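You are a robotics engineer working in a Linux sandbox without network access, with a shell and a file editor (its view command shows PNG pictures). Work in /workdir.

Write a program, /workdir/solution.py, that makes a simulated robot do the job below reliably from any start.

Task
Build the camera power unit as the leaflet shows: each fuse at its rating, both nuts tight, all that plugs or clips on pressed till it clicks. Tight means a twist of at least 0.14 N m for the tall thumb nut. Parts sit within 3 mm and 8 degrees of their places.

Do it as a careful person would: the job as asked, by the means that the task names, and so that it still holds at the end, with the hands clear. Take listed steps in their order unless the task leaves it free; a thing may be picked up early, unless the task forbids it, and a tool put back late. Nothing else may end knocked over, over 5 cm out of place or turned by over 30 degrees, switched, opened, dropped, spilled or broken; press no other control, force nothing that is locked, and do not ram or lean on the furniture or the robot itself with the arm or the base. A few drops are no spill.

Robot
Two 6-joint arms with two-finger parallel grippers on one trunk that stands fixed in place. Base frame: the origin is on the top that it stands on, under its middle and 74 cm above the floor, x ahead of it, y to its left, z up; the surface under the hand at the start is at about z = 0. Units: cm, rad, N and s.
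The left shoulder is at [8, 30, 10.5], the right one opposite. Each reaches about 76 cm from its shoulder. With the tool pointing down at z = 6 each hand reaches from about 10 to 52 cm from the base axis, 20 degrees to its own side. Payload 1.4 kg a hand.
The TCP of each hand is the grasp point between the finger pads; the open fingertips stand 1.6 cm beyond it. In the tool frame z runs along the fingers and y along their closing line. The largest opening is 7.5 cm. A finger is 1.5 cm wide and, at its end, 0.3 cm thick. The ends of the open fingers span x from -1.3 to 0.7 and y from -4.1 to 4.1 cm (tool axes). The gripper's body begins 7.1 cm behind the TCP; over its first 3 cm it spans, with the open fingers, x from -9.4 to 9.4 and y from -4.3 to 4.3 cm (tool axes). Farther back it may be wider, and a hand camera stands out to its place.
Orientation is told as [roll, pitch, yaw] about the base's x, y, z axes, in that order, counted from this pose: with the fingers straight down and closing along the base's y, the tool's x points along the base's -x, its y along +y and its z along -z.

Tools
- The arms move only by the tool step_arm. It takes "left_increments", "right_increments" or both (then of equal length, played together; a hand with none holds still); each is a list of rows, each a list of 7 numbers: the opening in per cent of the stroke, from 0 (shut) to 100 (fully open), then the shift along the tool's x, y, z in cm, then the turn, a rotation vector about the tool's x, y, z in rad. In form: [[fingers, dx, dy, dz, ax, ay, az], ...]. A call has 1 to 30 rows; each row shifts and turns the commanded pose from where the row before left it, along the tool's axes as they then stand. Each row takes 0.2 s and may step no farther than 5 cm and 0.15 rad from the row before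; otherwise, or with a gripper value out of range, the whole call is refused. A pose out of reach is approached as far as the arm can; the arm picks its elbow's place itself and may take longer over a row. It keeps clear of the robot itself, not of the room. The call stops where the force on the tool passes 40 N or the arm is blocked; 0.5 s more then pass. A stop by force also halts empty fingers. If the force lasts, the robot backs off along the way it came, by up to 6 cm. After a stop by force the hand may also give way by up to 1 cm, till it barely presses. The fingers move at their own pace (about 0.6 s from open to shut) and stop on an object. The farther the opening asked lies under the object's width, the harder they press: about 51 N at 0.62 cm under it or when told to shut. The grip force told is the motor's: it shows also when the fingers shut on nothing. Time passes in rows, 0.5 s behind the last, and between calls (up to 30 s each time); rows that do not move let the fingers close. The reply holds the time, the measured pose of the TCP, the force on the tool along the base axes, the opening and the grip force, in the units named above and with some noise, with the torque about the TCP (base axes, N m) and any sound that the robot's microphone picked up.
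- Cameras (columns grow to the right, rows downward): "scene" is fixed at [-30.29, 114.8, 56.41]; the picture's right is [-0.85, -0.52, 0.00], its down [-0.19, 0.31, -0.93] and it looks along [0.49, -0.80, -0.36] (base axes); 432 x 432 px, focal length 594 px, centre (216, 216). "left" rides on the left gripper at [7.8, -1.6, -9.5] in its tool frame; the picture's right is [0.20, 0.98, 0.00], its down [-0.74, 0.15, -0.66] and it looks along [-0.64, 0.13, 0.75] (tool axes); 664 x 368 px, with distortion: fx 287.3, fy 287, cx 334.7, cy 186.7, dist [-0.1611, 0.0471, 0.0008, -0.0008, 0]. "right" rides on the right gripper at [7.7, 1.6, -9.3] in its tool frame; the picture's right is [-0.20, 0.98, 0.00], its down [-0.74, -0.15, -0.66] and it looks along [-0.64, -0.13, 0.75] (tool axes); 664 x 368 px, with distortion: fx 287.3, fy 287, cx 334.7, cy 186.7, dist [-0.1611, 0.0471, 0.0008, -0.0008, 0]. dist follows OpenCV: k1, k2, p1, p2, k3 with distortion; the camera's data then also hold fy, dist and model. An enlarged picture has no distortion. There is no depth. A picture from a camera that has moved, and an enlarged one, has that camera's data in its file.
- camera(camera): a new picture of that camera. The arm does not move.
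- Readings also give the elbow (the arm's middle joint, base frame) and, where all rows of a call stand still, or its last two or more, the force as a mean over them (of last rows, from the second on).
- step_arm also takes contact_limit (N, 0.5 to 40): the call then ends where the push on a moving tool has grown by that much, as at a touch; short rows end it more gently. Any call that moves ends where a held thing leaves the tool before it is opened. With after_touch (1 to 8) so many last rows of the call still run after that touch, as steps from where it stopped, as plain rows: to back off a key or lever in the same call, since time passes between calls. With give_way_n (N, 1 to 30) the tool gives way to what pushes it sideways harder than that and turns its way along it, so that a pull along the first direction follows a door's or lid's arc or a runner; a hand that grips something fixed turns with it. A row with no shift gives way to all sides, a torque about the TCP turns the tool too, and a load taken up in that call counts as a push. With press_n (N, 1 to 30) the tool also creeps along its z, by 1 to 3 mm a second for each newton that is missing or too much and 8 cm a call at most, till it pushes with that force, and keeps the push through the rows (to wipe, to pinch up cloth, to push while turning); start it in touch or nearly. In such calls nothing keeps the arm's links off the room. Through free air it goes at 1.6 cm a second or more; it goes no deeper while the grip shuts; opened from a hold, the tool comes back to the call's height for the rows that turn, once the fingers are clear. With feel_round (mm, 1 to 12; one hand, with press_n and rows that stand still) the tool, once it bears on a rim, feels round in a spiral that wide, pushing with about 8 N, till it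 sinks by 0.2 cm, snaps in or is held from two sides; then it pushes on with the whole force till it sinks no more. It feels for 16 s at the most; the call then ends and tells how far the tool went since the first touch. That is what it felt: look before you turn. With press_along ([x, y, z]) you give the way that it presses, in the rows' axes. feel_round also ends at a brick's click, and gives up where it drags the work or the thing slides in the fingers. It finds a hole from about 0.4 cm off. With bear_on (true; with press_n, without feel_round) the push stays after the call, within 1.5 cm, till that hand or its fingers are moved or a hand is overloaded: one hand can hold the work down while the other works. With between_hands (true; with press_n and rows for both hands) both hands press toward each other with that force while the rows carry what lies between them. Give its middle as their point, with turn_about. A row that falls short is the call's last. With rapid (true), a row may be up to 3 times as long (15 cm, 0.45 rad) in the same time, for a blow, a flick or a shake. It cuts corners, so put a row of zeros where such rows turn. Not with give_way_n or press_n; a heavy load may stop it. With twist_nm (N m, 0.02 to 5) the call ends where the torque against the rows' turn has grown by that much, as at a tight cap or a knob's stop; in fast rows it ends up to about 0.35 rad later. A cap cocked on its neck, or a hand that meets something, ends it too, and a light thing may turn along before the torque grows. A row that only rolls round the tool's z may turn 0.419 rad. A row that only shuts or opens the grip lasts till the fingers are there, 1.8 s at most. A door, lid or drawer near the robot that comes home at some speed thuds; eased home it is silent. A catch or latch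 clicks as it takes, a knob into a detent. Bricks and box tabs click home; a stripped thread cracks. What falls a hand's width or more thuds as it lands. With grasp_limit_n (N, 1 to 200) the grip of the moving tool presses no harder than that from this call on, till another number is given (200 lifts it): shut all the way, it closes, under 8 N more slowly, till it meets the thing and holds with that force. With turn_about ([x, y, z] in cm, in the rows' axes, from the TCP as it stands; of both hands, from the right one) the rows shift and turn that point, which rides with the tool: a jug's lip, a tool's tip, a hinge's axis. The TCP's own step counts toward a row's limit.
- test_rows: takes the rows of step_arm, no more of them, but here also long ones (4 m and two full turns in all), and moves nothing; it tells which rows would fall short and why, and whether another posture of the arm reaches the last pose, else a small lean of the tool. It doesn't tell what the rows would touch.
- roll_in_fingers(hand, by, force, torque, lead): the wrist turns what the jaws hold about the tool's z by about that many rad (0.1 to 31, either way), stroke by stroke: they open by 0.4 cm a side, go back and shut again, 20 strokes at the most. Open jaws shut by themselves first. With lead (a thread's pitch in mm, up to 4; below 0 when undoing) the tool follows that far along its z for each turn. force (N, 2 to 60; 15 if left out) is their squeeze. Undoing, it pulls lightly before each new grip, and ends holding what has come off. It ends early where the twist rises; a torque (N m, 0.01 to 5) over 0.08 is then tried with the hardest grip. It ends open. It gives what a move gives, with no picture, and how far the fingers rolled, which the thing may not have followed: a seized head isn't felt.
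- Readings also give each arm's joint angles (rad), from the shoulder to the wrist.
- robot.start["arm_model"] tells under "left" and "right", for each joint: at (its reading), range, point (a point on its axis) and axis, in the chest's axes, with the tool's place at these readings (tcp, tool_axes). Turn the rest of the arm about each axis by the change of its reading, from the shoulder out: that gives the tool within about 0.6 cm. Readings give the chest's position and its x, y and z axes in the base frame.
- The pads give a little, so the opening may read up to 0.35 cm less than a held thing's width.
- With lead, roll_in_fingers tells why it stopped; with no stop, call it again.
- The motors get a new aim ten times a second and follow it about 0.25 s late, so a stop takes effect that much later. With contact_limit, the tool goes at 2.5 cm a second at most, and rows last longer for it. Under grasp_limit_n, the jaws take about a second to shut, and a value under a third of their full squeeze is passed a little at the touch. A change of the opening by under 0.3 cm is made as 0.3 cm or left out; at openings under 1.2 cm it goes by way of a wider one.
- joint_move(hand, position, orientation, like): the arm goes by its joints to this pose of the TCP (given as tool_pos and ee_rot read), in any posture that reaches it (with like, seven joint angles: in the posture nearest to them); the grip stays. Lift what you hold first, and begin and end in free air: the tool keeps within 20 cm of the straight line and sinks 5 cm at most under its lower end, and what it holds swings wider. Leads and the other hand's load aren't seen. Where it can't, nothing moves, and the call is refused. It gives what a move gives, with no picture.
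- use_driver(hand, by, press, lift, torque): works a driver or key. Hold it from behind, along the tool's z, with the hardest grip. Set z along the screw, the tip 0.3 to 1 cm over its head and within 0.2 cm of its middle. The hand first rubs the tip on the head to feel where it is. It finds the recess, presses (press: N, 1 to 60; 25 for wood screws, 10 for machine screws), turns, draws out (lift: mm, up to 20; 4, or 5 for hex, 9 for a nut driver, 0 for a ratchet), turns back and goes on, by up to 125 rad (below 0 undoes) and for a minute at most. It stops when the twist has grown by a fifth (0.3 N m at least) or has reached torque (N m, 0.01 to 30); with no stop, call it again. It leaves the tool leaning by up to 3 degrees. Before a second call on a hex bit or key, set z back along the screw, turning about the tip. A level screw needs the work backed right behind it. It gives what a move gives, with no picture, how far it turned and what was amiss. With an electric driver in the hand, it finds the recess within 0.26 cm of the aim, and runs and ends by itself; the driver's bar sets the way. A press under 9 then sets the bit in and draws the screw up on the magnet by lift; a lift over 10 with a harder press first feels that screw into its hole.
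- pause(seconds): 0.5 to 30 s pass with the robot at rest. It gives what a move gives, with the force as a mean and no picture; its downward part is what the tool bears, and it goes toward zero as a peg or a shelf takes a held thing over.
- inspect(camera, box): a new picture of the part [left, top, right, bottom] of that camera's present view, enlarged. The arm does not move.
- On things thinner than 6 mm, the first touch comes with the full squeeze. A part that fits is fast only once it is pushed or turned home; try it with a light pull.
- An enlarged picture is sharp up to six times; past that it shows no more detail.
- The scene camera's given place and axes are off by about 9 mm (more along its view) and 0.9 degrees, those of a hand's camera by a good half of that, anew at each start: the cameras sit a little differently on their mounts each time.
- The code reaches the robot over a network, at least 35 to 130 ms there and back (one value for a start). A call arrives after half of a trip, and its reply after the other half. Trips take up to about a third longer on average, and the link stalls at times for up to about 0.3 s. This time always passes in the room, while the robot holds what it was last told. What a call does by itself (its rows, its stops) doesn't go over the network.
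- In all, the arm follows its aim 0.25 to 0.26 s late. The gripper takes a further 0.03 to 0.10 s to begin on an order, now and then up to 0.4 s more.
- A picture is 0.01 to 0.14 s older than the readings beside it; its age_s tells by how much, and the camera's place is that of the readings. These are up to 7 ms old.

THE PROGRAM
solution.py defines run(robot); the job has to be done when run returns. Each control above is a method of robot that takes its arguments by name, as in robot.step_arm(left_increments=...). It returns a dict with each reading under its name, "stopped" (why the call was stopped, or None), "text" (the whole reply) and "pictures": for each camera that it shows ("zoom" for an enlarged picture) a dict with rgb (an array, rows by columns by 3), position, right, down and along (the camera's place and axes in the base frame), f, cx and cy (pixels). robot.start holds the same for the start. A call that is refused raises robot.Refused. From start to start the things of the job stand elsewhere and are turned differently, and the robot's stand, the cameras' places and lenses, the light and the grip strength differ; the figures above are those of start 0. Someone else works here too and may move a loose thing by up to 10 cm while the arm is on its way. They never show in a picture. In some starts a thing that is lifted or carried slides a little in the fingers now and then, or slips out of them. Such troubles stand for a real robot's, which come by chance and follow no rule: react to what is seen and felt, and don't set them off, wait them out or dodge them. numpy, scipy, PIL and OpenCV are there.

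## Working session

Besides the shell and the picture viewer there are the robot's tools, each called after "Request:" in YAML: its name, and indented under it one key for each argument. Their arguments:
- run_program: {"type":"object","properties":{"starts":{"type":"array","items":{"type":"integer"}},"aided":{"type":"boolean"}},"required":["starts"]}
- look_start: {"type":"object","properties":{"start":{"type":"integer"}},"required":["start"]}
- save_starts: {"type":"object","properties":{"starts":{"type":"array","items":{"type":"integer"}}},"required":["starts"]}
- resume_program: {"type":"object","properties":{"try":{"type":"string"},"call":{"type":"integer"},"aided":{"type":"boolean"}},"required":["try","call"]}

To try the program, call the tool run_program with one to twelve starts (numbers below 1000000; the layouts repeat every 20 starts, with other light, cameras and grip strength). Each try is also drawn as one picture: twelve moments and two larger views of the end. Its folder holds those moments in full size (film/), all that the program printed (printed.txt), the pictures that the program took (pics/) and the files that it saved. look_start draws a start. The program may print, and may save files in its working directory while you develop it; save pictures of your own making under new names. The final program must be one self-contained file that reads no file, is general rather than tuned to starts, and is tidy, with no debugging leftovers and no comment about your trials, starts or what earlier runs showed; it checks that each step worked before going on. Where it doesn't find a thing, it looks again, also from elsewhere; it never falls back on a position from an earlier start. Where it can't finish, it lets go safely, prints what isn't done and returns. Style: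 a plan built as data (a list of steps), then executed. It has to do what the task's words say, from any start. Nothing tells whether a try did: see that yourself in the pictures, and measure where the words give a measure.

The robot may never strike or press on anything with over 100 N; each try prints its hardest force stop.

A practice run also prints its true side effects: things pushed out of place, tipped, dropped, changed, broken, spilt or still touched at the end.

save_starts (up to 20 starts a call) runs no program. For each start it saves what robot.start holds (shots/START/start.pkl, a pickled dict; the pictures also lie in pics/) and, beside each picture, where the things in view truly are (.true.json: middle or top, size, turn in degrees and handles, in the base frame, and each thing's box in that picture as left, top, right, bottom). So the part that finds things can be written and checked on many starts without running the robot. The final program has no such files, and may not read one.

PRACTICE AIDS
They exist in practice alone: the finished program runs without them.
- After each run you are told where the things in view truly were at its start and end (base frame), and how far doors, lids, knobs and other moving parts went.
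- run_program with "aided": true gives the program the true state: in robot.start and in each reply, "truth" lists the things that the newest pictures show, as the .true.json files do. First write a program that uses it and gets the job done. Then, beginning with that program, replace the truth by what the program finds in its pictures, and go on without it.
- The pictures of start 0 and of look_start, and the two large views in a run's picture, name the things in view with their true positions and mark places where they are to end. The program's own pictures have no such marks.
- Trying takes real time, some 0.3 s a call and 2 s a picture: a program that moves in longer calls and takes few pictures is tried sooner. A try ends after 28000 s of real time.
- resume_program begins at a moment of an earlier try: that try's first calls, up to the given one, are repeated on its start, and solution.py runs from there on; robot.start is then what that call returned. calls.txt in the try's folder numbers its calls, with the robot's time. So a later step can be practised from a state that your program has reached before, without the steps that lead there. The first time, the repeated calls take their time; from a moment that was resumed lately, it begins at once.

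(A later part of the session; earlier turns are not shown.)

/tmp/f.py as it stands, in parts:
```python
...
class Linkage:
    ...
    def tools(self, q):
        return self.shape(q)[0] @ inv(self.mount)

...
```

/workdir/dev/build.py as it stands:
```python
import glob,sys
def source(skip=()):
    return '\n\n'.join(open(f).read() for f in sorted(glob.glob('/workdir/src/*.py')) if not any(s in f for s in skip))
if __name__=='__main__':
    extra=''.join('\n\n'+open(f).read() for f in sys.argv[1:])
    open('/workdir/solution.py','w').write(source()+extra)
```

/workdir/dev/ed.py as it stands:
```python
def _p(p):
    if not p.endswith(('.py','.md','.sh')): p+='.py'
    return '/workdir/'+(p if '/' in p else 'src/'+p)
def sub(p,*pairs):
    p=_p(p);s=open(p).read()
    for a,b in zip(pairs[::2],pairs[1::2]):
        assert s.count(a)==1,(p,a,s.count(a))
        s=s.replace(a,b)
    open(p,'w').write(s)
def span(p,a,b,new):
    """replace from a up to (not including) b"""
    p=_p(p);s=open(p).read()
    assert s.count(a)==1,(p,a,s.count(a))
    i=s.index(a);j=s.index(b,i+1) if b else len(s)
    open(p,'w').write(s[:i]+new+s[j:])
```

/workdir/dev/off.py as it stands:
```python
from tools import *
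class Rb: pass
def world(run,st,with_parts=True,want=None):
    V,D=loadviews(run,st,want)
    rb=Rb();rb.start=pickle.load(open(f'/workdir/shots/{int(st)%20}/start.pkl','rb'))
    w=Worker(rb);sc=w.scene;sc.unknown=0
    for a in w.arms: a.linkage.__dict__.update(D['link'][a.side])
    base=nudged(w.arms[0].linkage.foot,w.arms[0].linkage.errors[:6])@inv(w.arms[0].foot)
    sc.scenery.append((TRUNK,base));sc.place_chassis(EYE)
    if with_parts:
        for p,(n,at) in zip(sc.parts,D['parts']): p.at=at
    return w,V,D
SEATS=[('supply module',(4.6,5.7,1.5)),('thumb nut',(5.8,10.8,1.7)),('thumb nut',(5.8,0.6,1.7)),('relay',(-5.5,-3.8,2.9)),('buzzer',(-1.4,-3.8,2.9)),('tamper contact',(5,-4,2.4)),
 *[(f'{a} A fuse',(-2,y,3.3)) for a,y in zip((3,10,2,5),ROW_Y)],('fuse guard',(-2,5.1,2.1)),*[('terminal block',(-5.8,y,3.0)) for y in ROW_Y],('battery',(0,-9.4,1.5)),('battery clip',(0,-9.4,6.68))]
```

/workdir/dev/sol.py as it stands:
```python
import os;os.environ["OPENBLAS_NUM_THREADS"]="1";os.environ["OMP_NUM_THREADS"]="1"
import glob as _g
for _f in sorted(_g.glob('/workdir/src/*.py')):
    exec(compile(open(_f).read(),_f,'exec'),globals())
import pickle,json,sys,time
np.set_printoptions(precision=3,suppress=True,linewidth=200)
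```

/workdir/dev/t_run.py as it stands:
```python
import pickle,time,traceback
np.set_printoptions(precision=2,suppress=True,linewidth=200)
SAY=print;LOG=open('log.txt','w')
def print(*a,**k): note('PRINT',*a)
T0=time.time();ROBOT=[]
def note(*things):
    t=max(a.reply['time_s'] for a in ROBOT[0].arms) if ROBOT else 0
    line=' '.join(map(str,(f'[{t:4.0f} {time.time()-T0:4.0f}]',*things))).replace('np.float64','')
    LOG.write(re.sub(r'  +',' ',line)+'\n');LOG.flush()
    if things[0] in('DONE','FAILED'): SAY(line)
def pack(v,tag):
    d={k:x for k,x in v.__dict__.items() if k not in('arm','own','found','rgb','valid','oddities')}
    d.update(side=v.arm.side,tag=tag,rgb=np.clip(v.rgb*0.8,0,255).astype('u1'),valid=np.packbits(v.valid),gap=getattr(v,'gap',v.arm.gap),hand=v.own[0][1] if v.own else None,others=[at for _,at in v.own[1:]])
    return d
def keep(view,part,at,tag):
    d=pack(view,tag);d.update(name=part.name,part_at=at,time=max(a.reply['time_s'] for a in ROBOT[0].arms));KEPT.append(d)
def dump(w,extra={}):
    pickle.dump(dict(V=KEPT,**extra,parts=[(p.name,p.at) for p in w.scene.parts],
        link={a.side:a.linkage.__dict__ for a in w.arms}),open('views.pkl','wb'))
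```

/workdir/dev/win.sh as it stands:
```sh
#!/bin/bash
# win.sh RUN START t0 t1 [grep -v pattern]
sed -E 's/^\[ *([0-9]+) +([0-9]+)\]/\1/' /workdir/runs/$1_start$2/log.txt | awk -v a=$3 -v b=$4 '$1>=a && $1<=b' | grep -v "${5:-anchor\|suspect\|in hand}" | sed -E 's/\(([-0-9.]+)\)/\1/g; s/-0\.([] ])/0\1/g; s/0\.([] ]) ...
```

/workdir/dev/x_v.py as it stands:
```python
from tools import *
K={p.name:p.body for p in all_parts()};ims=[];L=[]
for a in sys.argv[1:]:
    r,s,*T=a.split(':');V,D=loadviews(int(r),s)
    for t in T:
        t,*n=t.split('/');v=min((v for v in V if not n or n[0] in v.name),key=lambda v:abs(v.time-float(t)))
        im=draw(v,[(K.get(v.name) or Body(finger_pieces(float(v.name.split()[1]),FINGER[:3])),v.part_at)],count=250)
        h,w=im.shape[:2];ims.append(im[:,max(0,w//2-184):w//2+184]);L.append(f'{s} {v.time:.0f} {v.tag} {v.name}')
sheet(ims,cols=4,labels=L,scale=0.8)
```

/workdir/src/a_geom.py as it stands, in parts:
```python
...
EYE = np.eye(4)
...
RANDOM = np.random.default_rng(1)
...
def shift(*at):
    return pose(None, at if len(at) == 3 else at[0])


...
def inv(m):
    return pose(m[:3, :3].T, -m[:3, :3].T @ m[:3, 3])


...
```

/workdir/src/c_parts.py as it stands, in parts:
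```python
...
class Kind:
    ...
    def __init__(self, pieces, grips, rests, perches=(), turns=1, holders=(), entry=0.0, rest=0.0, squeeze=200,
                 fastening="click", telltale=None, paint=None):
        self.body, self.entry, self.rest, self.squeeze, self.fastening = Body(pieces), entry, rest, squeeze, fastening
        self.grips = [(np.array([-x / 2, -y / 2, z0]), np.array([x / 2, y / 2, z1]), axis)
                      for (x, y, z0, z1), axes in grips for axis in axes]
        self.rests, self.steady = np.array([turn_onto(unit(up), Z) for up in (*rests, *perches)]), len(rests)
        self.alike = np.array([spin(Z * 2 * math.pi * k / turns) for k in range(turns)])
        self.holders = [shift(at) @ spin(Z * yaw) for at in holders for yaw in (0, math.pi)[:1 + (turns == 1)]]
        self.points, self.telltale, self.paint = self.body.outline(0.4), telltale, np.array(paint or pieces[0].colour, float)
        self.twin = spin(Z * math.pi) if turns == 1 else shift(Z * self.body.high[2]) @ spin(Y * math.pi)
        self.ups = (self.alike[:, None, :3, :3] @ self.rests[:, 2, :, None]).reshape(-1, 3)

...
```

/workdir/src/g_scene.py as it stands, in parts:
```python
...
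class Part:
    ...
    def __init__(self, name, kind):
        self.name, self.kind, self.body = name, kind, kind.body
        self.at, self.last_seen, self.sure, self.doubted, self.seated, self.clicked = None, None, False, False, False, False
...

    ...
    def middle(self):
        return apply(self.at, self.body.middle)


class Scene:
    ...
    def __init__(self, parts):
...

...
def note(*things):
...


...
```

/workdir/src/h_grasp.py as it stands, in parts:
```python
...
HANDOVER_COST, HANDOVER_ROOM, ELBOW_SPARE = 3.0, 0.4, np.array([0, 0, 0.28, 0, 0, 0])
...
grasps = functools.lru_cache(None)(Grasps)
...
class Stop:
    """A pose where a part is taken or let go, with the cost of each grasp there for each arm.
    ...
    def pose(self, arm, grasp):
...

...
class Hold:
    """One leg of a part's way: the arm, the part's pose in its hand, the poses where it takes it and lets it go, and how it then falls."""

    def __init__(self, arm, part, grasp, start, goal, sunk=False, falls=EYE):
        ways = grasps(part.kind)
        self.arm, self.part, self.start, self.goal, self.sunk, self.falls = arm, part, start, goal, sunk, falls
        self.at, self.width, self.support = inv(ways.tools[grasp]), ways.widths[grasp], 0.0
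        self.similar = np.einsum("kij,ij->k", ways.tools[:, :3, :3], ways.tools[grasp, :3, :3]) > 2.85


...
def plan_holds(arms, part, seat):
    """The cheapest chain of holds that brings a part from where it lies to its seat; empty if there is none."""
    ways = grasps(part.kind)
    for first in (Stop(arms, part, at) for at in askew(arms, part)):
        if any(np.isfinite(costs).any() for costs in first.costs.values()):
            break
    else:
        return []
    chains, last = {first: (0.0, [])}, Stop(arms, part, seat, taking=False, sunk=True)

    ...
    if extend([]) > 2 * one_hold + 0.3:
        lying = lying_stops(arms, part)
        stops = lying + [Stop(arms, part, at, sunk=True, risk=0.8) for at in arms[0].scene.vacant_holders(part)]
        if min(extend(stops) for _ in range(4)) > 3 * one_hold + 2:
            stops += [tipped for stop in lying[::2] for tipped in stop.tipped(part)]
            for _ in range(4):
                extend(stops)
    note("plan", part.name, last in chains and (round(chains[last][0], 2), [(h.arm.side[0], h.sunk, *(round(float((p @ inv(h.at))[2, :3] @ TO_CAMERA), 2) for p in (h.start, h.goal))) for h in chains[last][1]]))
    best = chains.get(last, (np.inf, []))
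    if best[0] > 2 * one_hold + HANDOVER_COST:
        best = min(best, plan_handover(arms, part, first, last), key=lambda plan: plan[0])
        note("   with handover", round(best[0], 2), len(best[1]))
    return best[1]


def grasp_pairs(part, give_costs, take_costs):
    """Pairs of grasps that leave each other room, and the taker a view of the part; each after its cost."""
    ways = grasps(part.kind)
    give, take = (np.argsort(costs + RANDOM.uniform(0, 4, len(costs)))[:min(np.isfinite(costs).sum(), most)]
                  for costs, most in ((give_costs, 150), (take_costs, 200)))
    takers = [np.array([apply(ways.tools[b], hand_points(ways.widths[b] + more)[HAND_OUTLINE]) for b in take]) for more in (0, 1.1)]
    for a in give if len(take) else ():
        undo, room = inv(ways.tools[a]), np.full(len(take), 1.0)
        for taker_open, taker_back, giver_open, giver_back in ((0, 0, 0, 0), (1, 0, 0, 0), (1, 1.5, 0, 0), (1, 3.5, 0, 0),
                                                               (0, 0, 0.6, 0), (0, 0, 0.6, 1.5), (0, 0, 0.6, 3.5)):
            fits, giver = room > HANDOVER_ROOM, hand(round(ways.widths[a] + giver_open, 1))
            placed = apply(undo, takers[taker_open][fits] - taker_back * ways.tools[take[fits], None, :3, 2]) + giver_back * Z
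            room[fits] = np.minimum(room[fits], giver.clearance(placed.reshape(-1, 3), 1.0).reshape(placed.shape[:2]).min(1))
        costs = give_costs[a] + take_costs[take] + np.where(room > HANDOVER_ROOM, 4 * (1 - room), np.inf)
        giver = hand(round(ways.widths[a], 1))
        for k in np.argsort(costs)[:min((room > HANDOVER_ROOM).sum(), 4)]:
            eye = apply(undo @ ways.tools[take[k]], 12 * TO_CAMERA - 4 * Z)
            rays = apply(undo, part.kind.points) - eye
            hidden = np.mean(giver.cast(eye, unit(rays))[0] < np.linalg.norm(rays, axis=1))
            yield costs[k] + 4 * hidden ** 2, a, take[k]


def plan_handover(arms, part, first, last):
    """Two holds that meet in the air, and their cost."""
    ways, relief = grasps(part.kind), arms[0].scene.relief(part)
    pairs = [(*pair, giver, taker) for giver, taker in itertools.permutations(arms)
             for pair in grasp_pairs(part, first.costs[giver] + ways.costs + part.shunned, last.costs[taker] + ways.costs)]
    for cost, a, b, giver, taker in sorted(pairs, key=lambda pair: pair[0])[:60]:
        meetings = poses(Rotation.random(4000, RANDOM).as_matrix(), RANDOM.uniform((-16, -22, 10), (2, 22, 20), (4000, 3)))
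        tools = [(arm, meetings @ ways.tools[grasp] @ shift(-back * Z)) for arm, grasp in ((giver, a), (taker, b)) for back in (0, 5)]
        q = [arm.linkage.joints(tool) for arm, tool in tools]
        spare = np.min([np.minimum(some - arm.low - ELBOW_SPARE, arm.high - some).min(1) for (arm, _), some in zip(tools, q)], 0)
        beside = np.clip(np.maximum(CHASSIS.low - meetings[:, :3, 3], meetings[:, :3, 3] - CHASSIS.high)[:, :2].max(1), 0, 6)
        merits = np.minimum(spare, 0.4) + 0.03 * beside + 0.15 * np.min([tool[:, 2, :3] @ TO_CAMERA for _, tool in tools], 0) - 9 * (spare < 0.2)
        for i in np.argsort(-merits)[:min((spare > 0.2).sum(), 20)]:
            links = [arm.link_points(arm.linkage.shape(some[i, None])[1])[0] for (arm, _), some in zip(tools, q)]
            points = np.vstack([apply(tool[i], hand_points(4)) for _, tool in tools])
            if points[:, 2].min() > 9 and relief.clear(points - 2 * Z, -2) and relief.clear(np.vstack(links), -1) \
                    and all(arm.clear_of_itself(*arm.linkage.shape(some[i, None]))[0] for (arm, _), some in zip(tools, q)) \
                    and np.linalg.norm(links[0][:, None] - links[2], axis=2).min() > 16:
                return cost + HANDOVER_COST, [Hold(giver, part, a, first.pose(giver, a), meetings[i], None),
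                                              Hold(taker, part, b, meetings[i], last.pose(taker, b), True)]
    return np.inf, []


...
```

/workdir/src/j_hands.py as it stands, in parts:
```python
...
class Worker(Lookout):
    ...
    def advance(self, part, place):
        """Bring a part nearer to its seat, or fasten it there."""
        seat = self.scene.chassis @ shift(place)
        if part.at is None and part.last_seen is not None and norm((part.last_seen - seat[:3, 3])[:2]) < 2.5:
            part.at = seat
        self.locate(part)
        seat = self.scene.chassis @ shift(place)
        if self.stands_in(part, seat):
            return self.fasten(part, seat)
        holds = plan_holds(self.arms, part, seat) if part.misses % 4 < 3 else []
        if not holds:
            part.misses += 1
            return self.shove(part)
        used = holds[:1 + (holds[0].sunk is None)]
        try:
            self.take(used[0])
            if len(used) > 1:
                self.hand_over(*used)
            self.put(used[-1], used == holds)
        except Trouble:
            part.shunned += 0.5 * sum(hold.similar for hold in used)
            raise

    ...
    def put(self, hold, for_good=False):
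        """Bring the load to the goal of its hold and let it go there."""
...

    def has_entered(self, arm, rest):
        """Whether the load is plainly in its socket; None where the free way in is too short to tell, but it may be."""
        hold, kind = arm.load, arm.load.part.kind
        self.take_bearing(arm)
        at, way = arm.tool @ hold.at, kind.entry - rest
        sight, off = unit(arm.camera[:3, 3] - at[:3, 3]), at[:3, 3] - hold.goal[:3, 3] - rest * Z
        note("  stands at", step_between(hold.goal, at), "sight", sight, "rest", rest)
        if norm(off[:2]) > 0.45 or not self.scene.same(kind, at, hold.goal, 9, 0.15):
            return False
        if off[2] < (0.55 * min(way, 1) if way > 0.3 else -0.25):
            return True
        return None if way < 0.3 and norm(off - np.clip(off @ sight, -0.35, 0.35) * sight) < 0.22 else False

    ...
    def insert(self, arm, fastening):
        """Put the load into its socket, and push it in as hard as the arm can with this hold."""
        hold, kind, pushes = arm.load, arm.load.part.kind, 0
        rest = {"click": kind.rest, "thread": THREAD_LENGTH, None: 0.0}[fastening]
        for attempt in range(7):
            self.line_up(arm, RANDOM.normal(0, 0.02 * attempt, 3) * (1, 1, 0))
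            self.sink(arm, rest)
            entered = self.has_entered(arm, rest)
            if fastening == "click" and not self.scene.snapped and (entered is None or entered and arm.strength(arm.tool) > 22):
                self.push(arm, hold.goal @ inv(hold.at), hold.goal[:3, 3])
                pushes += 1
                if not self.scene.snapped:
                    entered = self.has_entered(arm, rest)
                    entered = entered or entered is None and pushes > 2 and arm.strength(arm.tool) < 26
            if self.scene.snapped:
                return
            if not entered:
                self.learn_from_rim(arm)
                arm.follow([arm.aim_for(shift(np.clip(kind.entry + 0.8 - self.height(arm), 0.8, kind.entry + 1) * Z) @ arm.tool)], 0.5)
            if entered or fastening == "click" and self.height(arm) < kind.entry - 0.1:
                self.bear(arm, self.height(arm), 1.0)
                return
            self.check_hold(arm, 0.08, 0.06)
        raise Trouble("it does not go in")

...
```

```bash
cd /workdir/dev; cat > x1.py <<'E'
from off import *
import sol
sol.note=print
w,V,D=world(31,509,want=lambda d:False)
for p in w.scene.parts: print(p.name,None if p.at is None else p.middle.round(1),end='; ')
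p=[p for p in w.scene.parts if p.name=='buzzer'][0]
print(p.at.round(2))
seat=shift(-1.4,-3.8,2.9)
f=Stop(w.arms,p,p.at);l=Stop(w.arms,p,seat,taking=False,sunk=True)
ways=grasps(p.kind);print(len(ways.tools))
for n,s in(('first',f),('last',l)): print(n,[(np.isfinite(c).sum(),c.min().round(2)) for c in s.costs.values()])
for a in w.arms: 
    t=ways.tools[np.isfinite(l.costs[a])];print(np.unique(t[:,:3,2].round(1),axis=0)[:10],np.unique(t[:,2,3].round(1)))
print([a.barred for a in w.arms])
t=time.time();H=plan_holds(w.arms,p,seat);print(time.time()-t)
E
python3 x1.py; grep -h "plan buzzer" -A1 ../runs/03[01]_start*/log.txt | grep -v "anchor\|False\|inf\|^--" | cut -c1-130
```

```text
fuse guard [ -7.9 -38.    0.8]; battery [ 12.  -20.6   3.5]; relay [-5.5 -3.8  4.3]; terminal block [-6.5 34.9  1.5]; terminal block [ 4.4 15.4  1.5]; terminal block [-17.6  15.1   0.6]; terminal block [-17.5   6.5   0.6]; thumb nut [ 5.8 10.8  3.6]; thumb nut [5.8 0.6 3.6]; supply module [4.6 5.7 2.9]; tamper contact [  6.4 -40.7   0.6]; buzzer [ -1.8 -45.7   1. ]; 3 A fuse [ 2.  24.5  1.3]; 10 A fuse [-0.5 32.   1.9]; 5 A fuse [-3.7 27.5  1.2]; battery clip [ 11.8 -28.5   2. ]; 2 A fuse [-0.5 18.5  1.9]; [[  1.    -0.     0.    -1.79]
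 [ -0.    -1.    -0.   -45.72]
 [  0.     0.    -1.     1.3 ]
 [  0.     0.     0.     1.  ]]
4072
first [(np.int64(0), np.float64(inf)), (np.int64(692), np.float64(0.08))]
last [(np.int64(1252), np.float64(0.16)), (np.int64(1354), np.float64(0.16))]
[[ 0.  -0.9 -0.5]
 [ 0.  -0.8 -0.6]
 [ 0.  -0.7 -0.7]
 [ 0.  -0.6 -0.8]
 [ 0.  -0.5 -0.9]
 [ 0.  -0.4 -0.9]
 [ 0.  -0.3 -1. ]
 [ 0.  -0.1 -1. ]
 [ 0.  -0.  -1. ]
 [ 0.   0.1 -1. ]] [0.8 0.9 1.  1.1 1.2 1.3 1.4 1.5 1.6 1.7 1.8 1.9 2.  2.1 2.2 2.3 2.4 2.5]
[[ 0.  -0.9 -0.5]
 [ 0.  -0.8 -0.6]
 [ 0.  -0.7 -0.7]
 [ 0.  -0.6 -0.8]
 [ 0.  -0.5 -0.9]
 [ 0.  -0.4 -0.9]
 [ 0.  -0.3 -1. ]
 [ 0.  -0.1 -1. ]
 [ 0.  -0.  -1. ]
 [ 0.   0.1 -1. ]] [0.8 0.9 1.  1.1 1.2 1.3 1.4 1.5 1.6 1.7 1.8 1.9 2.  2.1 2.2 2.3 2.4 2.5]
[[], []]
plan buzzer False
   with handover inf 0
8.02168869972229
[ 790 1835] plan buzzer ((2.48), [('r', True, 0.62, 0.62)])
[ 790 1680] plan buzzer ((2.08), [('r', True, 0.72, 0.72)])
[ 891 1888] plan buzzer ((7.4), [('l', True, 0.15, 0.99)])
[ 891 1892] with handover 7.4 1
[ 942 1974] plan buzzer ((2.7), [('l', True, 0.31, 0.87)])
[ 956 1994] plan buzzer ((3.27), [('l', True, 0.21, 0.8)])
[1017 2086] plan buzzer ((7.18), [('l', True, 0.15, 0.99)])
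[1062 2168] plan buzzer ((3.39), [('l', True, 0.14, 0.8)])
[ 779 1638] plan buzzer ((2.09), [('r', True, 0.72, 0.72)])
[ 747 1679] plan buzzer ((2.12), [('r', True, 0.72, 0.72)])
[ 817 1836] plan buzzer ((2.1), [('r', True, 0.72, 0.72)])
[ 900 1933] plan buzzer ((6.64), [('r', True, 1.0, 0.02), ('r', True, 0.72, 0.72)])
[ 934 1984] plan buzzer ((2.1), [('r', True, 0.72, 0.72)])
[ 807 1939] plan buzzer ((2.12), [('r', True, 0.72, 0.72)])
[ 927 2193] plan buzzer ((2.12), [('r', True, 0.72, 0.72)])
[ 873 2063] plan buzzer ((2.13), [('r', True, 0.72, 0.72)])
[ 902 2110] plan buzzer ((14.88), [('r', True, 0.96, -0.12)])
[ 902 2112] with handover 14.88 1
[ 953 2188] plan buzzer ((2.91), [('l', True, 0.91, 0.62)])
[ 909 2121] plan buzzer ((6.88), [('r', True, 0.02, 1.0), ('r', True, 0.72, 0.72)])
[ 947 2185] plan buzzer ((2.1), [('r', True, 0.72, 0.72)])
[ 775 1912] plan buzzer ((6.11), [('r', True, 1.0, 0.02), ('r', True, 0.72, 0.72)])
[ 808 1968] plan buzzer ((2.18), [('r', True, 0.72, 0.72)])
[ 816 1982] plan buzzer ((2.13), [('r', True, 0.72, 0.72)])
[ 823 2487] plan buzzer ((6.34), [('r', True, 1.0, 0.02), ('r', True, 0.72, 0.72)])
[ 862 2568] plan buzzer ((2.09), [('r', True, 0.72, 0.72)])
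[ 844 2021] plan buzzer ((2.08), [('r', True, 0.72, 0.72)])
```

```bash
cd /workdir; W=120 dev/win.sh 031 508 1560 1960 "anchor\|suspect\|in hand\|bearing\|line up\| bear " | cut -c1-110 | head -70
```

```text
1563 at part [ 0 -.07 .12 0 0 0] [-.4, -.3, 1.0]
1565 gripped 2.81 2.87 35.2
1577 sight fuse guard .72 130 [-.06 -.01 -.03] [ .01 -.01 0]
1583 at part [-.03 .02 .01 0 0 0] over
1585 gripped 1.4 1.47 33.5
1612 stands at [ .05 .07 1.07 0 -.02 0] sight [-.06 .48 .87] rest .15
1631 stands at [ .05 0 .87 0 -.01 0] sight [-.05 .49 .87] rest .15
1650 stands at [ .06 .01 .81 .01 -.02 0] sight [-.06 .49 .87] rest .15
1669 stands at [ .08 0 .75 .01 -.02 0] sight [-.06 .52 .85] rest .15
1687 stands at [ .02 .04 .82 -.01 -.02 0] sight [-.06 .54 .84] rest .15
1706 stands at [ .01 .04 .78 .01 -.03 0] sight [-.08 .54 .84] rest .15
1724 stands at [ 0 .05 .77 .01 -.02 0] sight [-.07 .55 .83] rest .15
1726 PRINT fuse guard: it does not go in
1736 sight fuse guard .61 161 [-.12 0 -.12] [.02 0 0]
1736 left at [-.11 -.1 .01 .01 -.01 0] sure True
1738 examine fuse guard [1.17, 1.08, 1.04] [.98, .84, .72, .53] .14 .72
1738 plan fuse guard (2.61, [('l', True, .74, .72)])
1741 sight fuse guard .23 313 [.08 .04 .05] [-.01 0 0]
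1745 at part [ .11 .04 .11 0 0 0] [.6, -1.0, 1.1]
1747 gripped 1.4 1.47 32.1
1768 stands at [ .08 -.28 2.35 -.02 .02 0] sight [-.06 .51 .86] rest .15
1784 stands at [ .08 -.13 2.33 -.02 .01 0] sight [-.05 .53 .85] rest .15
1800 stands at [ .03 -.12 2.43 0 .02 0] sight [-.05 .53 .85] rest .15
1815 stands at [-.06 .04 2.51 0 .03 0] sight [-.05 .53 .85] rest .15
1829 stands at [-.09 -.04 2.47 .01 .02 0] sight [-.04 .54 .84] rest .15
1844 stands at [-.02 -.13 2.52 .01 .02 0] sight [-.04 .53 .84] rest .15
1860 stands at [-.13 -.08 2.57 .01 .02 0] sight [-.04 .54 .84] rest .15
1861 PRINT fuse guard: it does not go in
1872 sight fuse guard .41 190 [-.07 -.04 -.17] [.01 .04 .04]
1872 left at [ .18 .03 .01 -.03 .01 .04] sure True
1874 examine fuse guard [1.2, 1.13, 1.09] [1.05, 1.0, .69] .05 .5
1879 examine fuse guard [1.29, 1.12, 1.06] [.91, .82, .79, .67] .08 .0
1888 examine fuse guard [2.4, 2.04, 1.93] [1.52, 1.02, .94, .9] .5 .81
1888 plan fuse guard (3.05, [('l', True, .72, .72)])
1892 sight fuse guard .67 379 [.01 .03 .03] [.05 0 .01]
1897 at part [ .03 .02 .03 0 0 0] [-.7, -.1, 1.0]
1899 gripped 1.4 1.47 32.7
1923 stands at [-.04 -.24 .35 .01 .05 -.01] sight [-.07 .63 .77] rest .15
1924 pushed 9 0 [-.01 -.33 .02] [-.02 0 0] [-.7, 1.6, 8.4]
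1924 said left heard: snap step_arm
1926 pushed 16 0 [-.03 -.41 -.06] [-.02 0 -.01] [1.3, .7, 17.6]
1930 PRINT fuse guard: in place
1930 ===== terminal block call 1448
1933 examine terminal block [1.44, 1.01, .99] [1.53, 1.0, .83] .69 .31
1933 plan terminal block (8.47, [('l', False, .87, .87), ('r', True, .15, .99), ('l', True, .87, .87)])
1933 with handover 7.09 2
1955 sight terminal block .53 753 [ 0 -.04 .06] [ .01 -.01 0]
1960 at part [.03 .01 .05 0 0 0] [-2.5, 1.3, 1.4]
```

```bash
cd /workdir; W=120 dev/win.sh 031 508 1590 1652 "anchor\|suspect\|bearing" | cut -c1-110 | head -60; cd dev; rm -f ../v/*.png; python3 x_v.py 31:508:1600/guard:1612/guard:1631/guard:1724/guard:1768/guard:1800/guard:1923/guard 30:410:1250/guard
```

```text
1597 in hand fuse guard .36 137 [-.05 .04 .02] [0 -.01 0] gap 1.4
1599 in hand fuse guard .38 147 [-.06 -.12 -.54] [-.01 .09 -.02] gap 1.4
1599 line up [0 -.04 -.19] [ .04 .3 .32 .1 0 .02]
1601 in hand fuse guard .44 75 [-.04 -.03 -.16] [0 .03 0] gap 1.4
1601 line up [-.01 .09 -.05] [ .03 .26 .06 .03 0 0]
1603 in hand fuse guard .41 82 [-.02 -.01 -.04] [ 0 0 0] gap 1.4
1603 line up [-.02 -.04 .01] [ .01 .07 -.02 .01 0 0]
1604 bear 1.81 0 .0 -> [-.01 -.01 1.85 0 0 0] [2.9, -.9, -.5]
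1605 bear 1.0 0 .0 -> [ .03 -.01 1.38 0 0 0] [6.6, -6.4, 5.1]
1606 bear .53 0 .0 -> [ .06 -.07 1.17 -.01 -.01 .01] [3.2, -1.9, 4.1]
1609 bear .67 0 .3 -> [ .1 .02 1.15 -.01 -.02 0] [-5.4, 3.4, -2.0]
1612 bear .65 0 .55 -> [ .13 .04 1.05 0 -.02 0] [-4.8, 4.5, -3.8]
1612 in hand fuse guard .43 85 [ 0 -.01 -.03] [ 0 .01 0] gap 1.4
1612 stands at [ .05 .07 1.07 0 -.02 0] sight [-.06 .48 .87] rest .15
1613 in hand fuse guard .41 87 [-.08 0 .01] [0 -.02 0] gap 1.4
1615 in hand fuse guard .4 90 [-.01 0 -.01] [0 0 0] gap 1.4
1615 line up [-.05 .07 -.11] [ .02 .21 -.18 0 0 0]
1617 in hand fuse guard .39 90 [-.04 0 0] [0 -.01 0] gap 1.4
1617 line up [ .04 -.05 .07] [ .08 .02 .04 -.01 0 0]
1619 in hand fuse guard .39 91 [ .08 0 -.03] [0 .02 0] gap 1.4
1619 line up [ .01 -.02 .02] [ .02 .2 -.03 .02 0 .01]
1620 in hand fuse guard .38 89 [.02 0 .01] [0 0 0] gap 1.4
1620 line up [ .05 .05 -.03] [ .04 .17 -.15 0 0 0]
1622 bear 1.68 0 .0 -> [-.01 -.02 1.79 0 0 0] [-5.6, 4.7, -1.8]
1623 bear .94 0 .0 -> [ .03 -.05 1.38 0 -.01 0] [.8, .7, .7]
1624 bear .53 0 .0 -> [ .06 -.07 1.11 0 -.01 0] [3.3, -2.1, 1.6]
1627 bear .61 0 .3 -> [ .12 -.06 1.06 -.01 -.02 0] [-7.6, 6.1, -1.5]
1630 bear .56 0 .55 -> [ .1 -.06 .91 0 -.01 0] [-10.3, 7.7, -3.9]
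1631 bear .06 0 .0 -> [ .03 -.13 .84 0 -.02 0] [2.4, -3.0, 3.2]
1631 in hand fuse guard .41 89 [ .02 0 -.01] [ 0 .01 0] gap 1.4
1631 stands at [ .05 0 .87 0 -.01 0] sight [-.05 .49 .87] rest .15
1633 in hand fuse guard .46 87 [ .01 0 -.01] [ 0 0 0] gap 1.4
1635 in hand fuse guard .47 87 [ 0 0 0] [ 0 0 0] gap 1.4
1635 line up [-.01 -.1 .16] [-.06 .07 .05 0 .01 0]
1636 in hand fuse guard .42 87 [0 0 -.01] [0 0 0] gap 1.4
1636 line up [-.03 .02 -.08] [ 0 .2 -.19 0 0 0]
1638 in hand fuse guard .46 88 [-.01 0 -.01] [0 0 0] gap 1.4
1638 line up [0 .05 .08] [ .01 .16 .04 0 0 0]
1640 in hand fuse guard .41 89 [-.05 0 .01] [0 -.01 0] gap 1.4
1640 line up [ .03 .15 -.08] [ .03 .16 -.09 -.01 0 0]
1641 bear 1.74 0 .0 -> [ .04 -.16 2.2 -.01 -.01 0] [.5, .0, .9]
1644 bear 1.7 0 .3 -> [-.02 -.09 1.8 0 -.02 0] [-2.7, 2.3, -1.0]
1645 bear .95 0 .0 -> [ .01 -.13 1.35 0 -.02 0] [1.1, -.7, .6]
1646 bear .5 0 .0 -> [ .15 -.04 .89 -.01 -.02 0] [-5.7, 4.0, -.1]
1647 bear .04 0 .0 -> [ .03 -.13 .81 -.01 -.02 0] [3.0, -3.1, 3.6]
1650 bear .31 0 .55 -> [ .03 -.13 .78 0 -.02 0] [-3.6, 4.1, -.2]
1650 in hand fuse guard .39 93 [ .04 .01 -.06] [0 .02 0] gap 1.4
1650 stands at [ .06 .01 .81 .01 -.02 0] sight [-.06 .49 .87] rest .15
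1652 in hand fuse guard .47 91 [ .02 0 -.01] [ 0 0 0] gap 1.4
```

View /workdir/v/a.png

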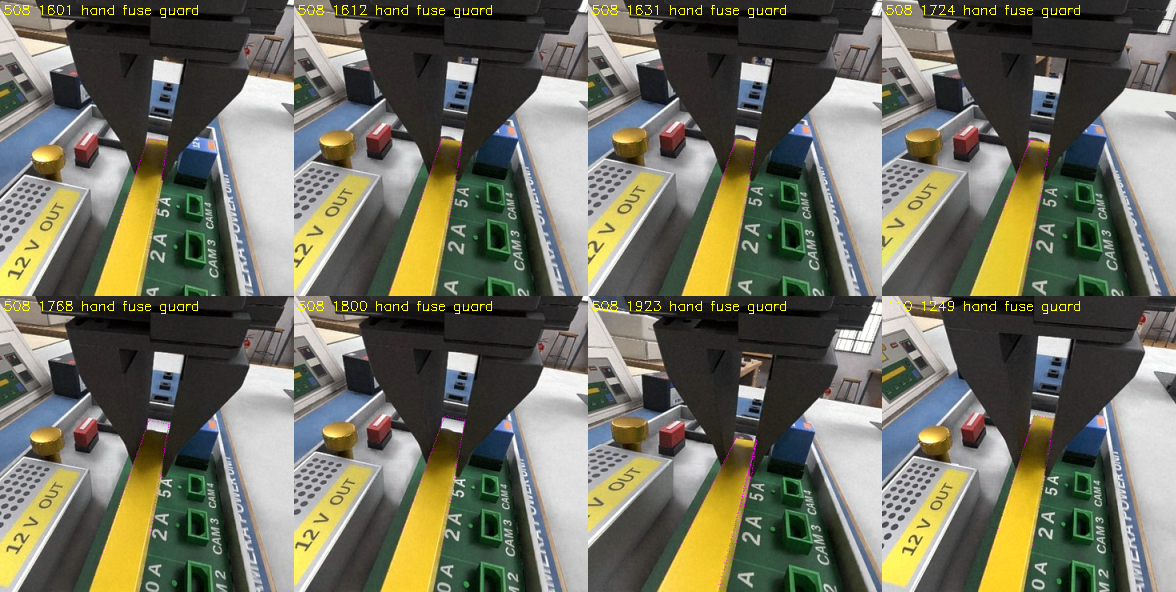

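```bash
cd /workdir/dev; cat > e9.py <<'E'
from ed import *
sub('c_parts','''        self.holders = [shift(at)''','''        self.crosswise = self.alike[turns // 4]
        self.holders = [shift(at)''')
sub('h_grasp',
'''    def __init__(self, arm, part, grasp, start, goal, sunk=False, falls=EYE):
        ways = grasps(part.kind)
        self.arm, self.part, self.start, self.goal, self.sunk, self.falls = arm, part, start, goal, sunk, falls
        self.at, self.width, self.support = inv(ways.tools[grasp]), ways.widths[grasp], 0.0
''','''    def __init__(self, arm, part, grasp, start, goal, sunk=False, falls=EYE, turn=EYE):
        ways = grasps(part.kind)
        self.arm, self.part, self.start, self.goal, self.sunk, self.falls = arm, part, start @ inv(turn), goal, sunk, falls
        self.at, self.width, self.support = inv(turn @ ways.tools[grasp]), ways.widths[grasp], 0.0
''',
'''        undo, room = inv(ways.tools[a]), np.full''','''        undo, room = inv(part.kind.crosswise @ ways.tools[a]), np.full''',
'''    """Two holds that meet in the air, and their cost."""
    ways, relief = grasps(part.kind), arms[0].scene.relief(part)
''','''    """Two holds that meet in the air, crosswise on a round part, and their cost."""
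    ways, relief, turn = grasps(part.kind), arms[0].scene.relief(part), part.kind.crosswise
''',
'''        tools = [(arm, meetings @ ways.tools[grasp] @ shift(-back * Z)) for arm, grasp in ((giver, a), (taker, b)) for back in (0, 5)]
''','''        tools = [(arm, meetings @ grip @ shift(-back * Z))
                 for arm, grip in ((giver, turn @ ways.tools[a]), (taker, ways.tools[b])) for back in (0, 5)]
''',
'''                return cost + HANDOVER_COST, [Hold(giver, part, a, first.pose(giver, a), meetings[i], None),
                                              Hold(taker, part, b, meetings[i], last.pose(taker, b), True)]
''','''                return cost, [Hold(giver, part, a, first.pose(giver, a), meetings[i], None, turn=turn),
                              Hold(taker, part, b, meetings[i], last.pose(taker, b), True)]
''',
'''    best = chains.get(last, (np.inf, []))
    if best[0] > 2 * one_hold + HANDOVER_COST:
        best = min(best, plan_handover(arms, part, first, last), key=lambda plan: plan[0])
        note("   with handover", round(best[0], 2), len(best[1]))
    return best[1]
''','''    cost, holds = chains.get(last, (np.inf, []))
    risk = HANDOVER_COST * (3 if len(part.kind.alike) > 2 else 1)
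    if cost > 2 * one_hold + risk:
        other_cost, others = plan_handover(arms, part, first, last)
        holds = others if other_cost + risk < cost else holds
        note("   with handover", round(other_cost + risk, 2), len(others))
    return holds or list(chains.values())[RANDOM.integers(len(chains))][1][:1]
''',
'''    """The cheapest chain of holds that brings a part from where it lies to its seat; empty if there is none."""''',
'''    """The cheapest chain of holds that brings a part to its seat, or else a hold that lays it elsewhere; empty if it can't be taken."""''')
sub('j_hands','''            self.put(used[-1], used == holds)''','''            self.put(used[-1], np.allclose(used[-1].goal[:, 3], seat[:, 3]))''',
'''    def has_entered(self, arm, rest):''','''    def has_entered(self, arm, rest, attempt):''',
'''0.55 * min(way, 1) if''','''0.55 * min(way, 1 + 0.4 * attempt) if''',
'''            entered = self.has_entered(arm, rest)
            if fastening''','''            entered = self.has_entered(arm, rest, attempt)
            if fastening''',
'''                    entered = self.has_entered(arm, rest)
''','''                    entered = self.has_entered(arm, rest, attempt)
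''')
E
python3 e9.py; cat > x1.py <<'E'
from off import *
import sol
sol.note=print
w,V,D=world(31,509,want=lambda d:d['name']=='buzzer' and d['tag']=='examine')
p=[p for p in w.scene.parts if p.name=='buzzer'][0]
seat=shift(-1.4,-3.8,2.9)
for at in (p.at,p.at,V[3].part_at,V[3].part_at):
  p.at=at;print(p.middle,p.at[:3,2])
  t=time.time();H=plan_holds(w.arms,p,seat);print(time.time()-t)
  for h in H: print(h.arm.side,h.sunk,'tool z in part',inv(h.at)[:3,2],'y',inv(h.at)[:3,1],'tcp',inv(h.at)[:3,3],'goal',h.goal[:3,3])
E
python3 x1.py
```

```text
[ -1.795 -45.723   1.015] [ 0. -0. -1.]
plan buzzer False
   with handover 14.25 2
8.666542291641235
right None tool z in part [ 0.5   -0.     0.866] y [-0. -1.  0.] tcp [-0.372  0.    -0.631] goal [-2.74   8.057 16.023]
left True tool z in part [ 0.    -0.131 -0.991] y [1. 0. 0.] tcp [0.    0.13  2.261] goal [-1.4 -3.8  2.9]
[ -1.795 -45.723   1.015] [ 0. -0. -1.]
plan buzzer False
   with handover 14.27 2
8.797009229660034
right None tool z in part [-0.5    0.     0.866] y [0. 1. 0.] tcp [ 0.185 -0.    -1.081] goal [ 0.963 -0.091 16.271]
left True tool z in part [ 0.     0.131 -0.991] y [-1.  0.  0.] tcp [0.    0.249 2.462] goal [-1.4 -3.8  2.9]
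[  5.6   -38.663   1.245] [ 0.421 -0.528 -0.737]
plan buzzer False
   with handover 13.88 2
9.453904867172241
right None tool z in part [ 0.5   -0.     0.866] y [0. 1. 0.] tcp [-0.315  0.    -1.006] goal [-6.299 -8.517 18.5  ]
left True tool z in part [ 0.    -0.259 -0.966] y [1. 0. 0.] tcp [ 0.    -0.087  2.502] goal [-1.4 -3.8  2.9]
[  5.6   -38.663   1.245] [ 0.421 -0.528 -0.737]
plan buzzer False
   with handover 14.29 2
9.314230918884277
right None tool z in part [-0.383  0.     0.924] y [-0. -1.  0.] tcp [ 0.165 -0.    -1.023] goal [-15.821  -0.023  18.572]
left True tool z in part [ 0.     0.259 -0.966] y [-1.  0.  0.] tcp [ 0.    -0.207  2.268] goal [-1.4 -3.8  2.9]
```

```bash
cd /workdir; python3 dev/build.py dev/t_run.py dev/t_full.py
```

```text
(no output)
```

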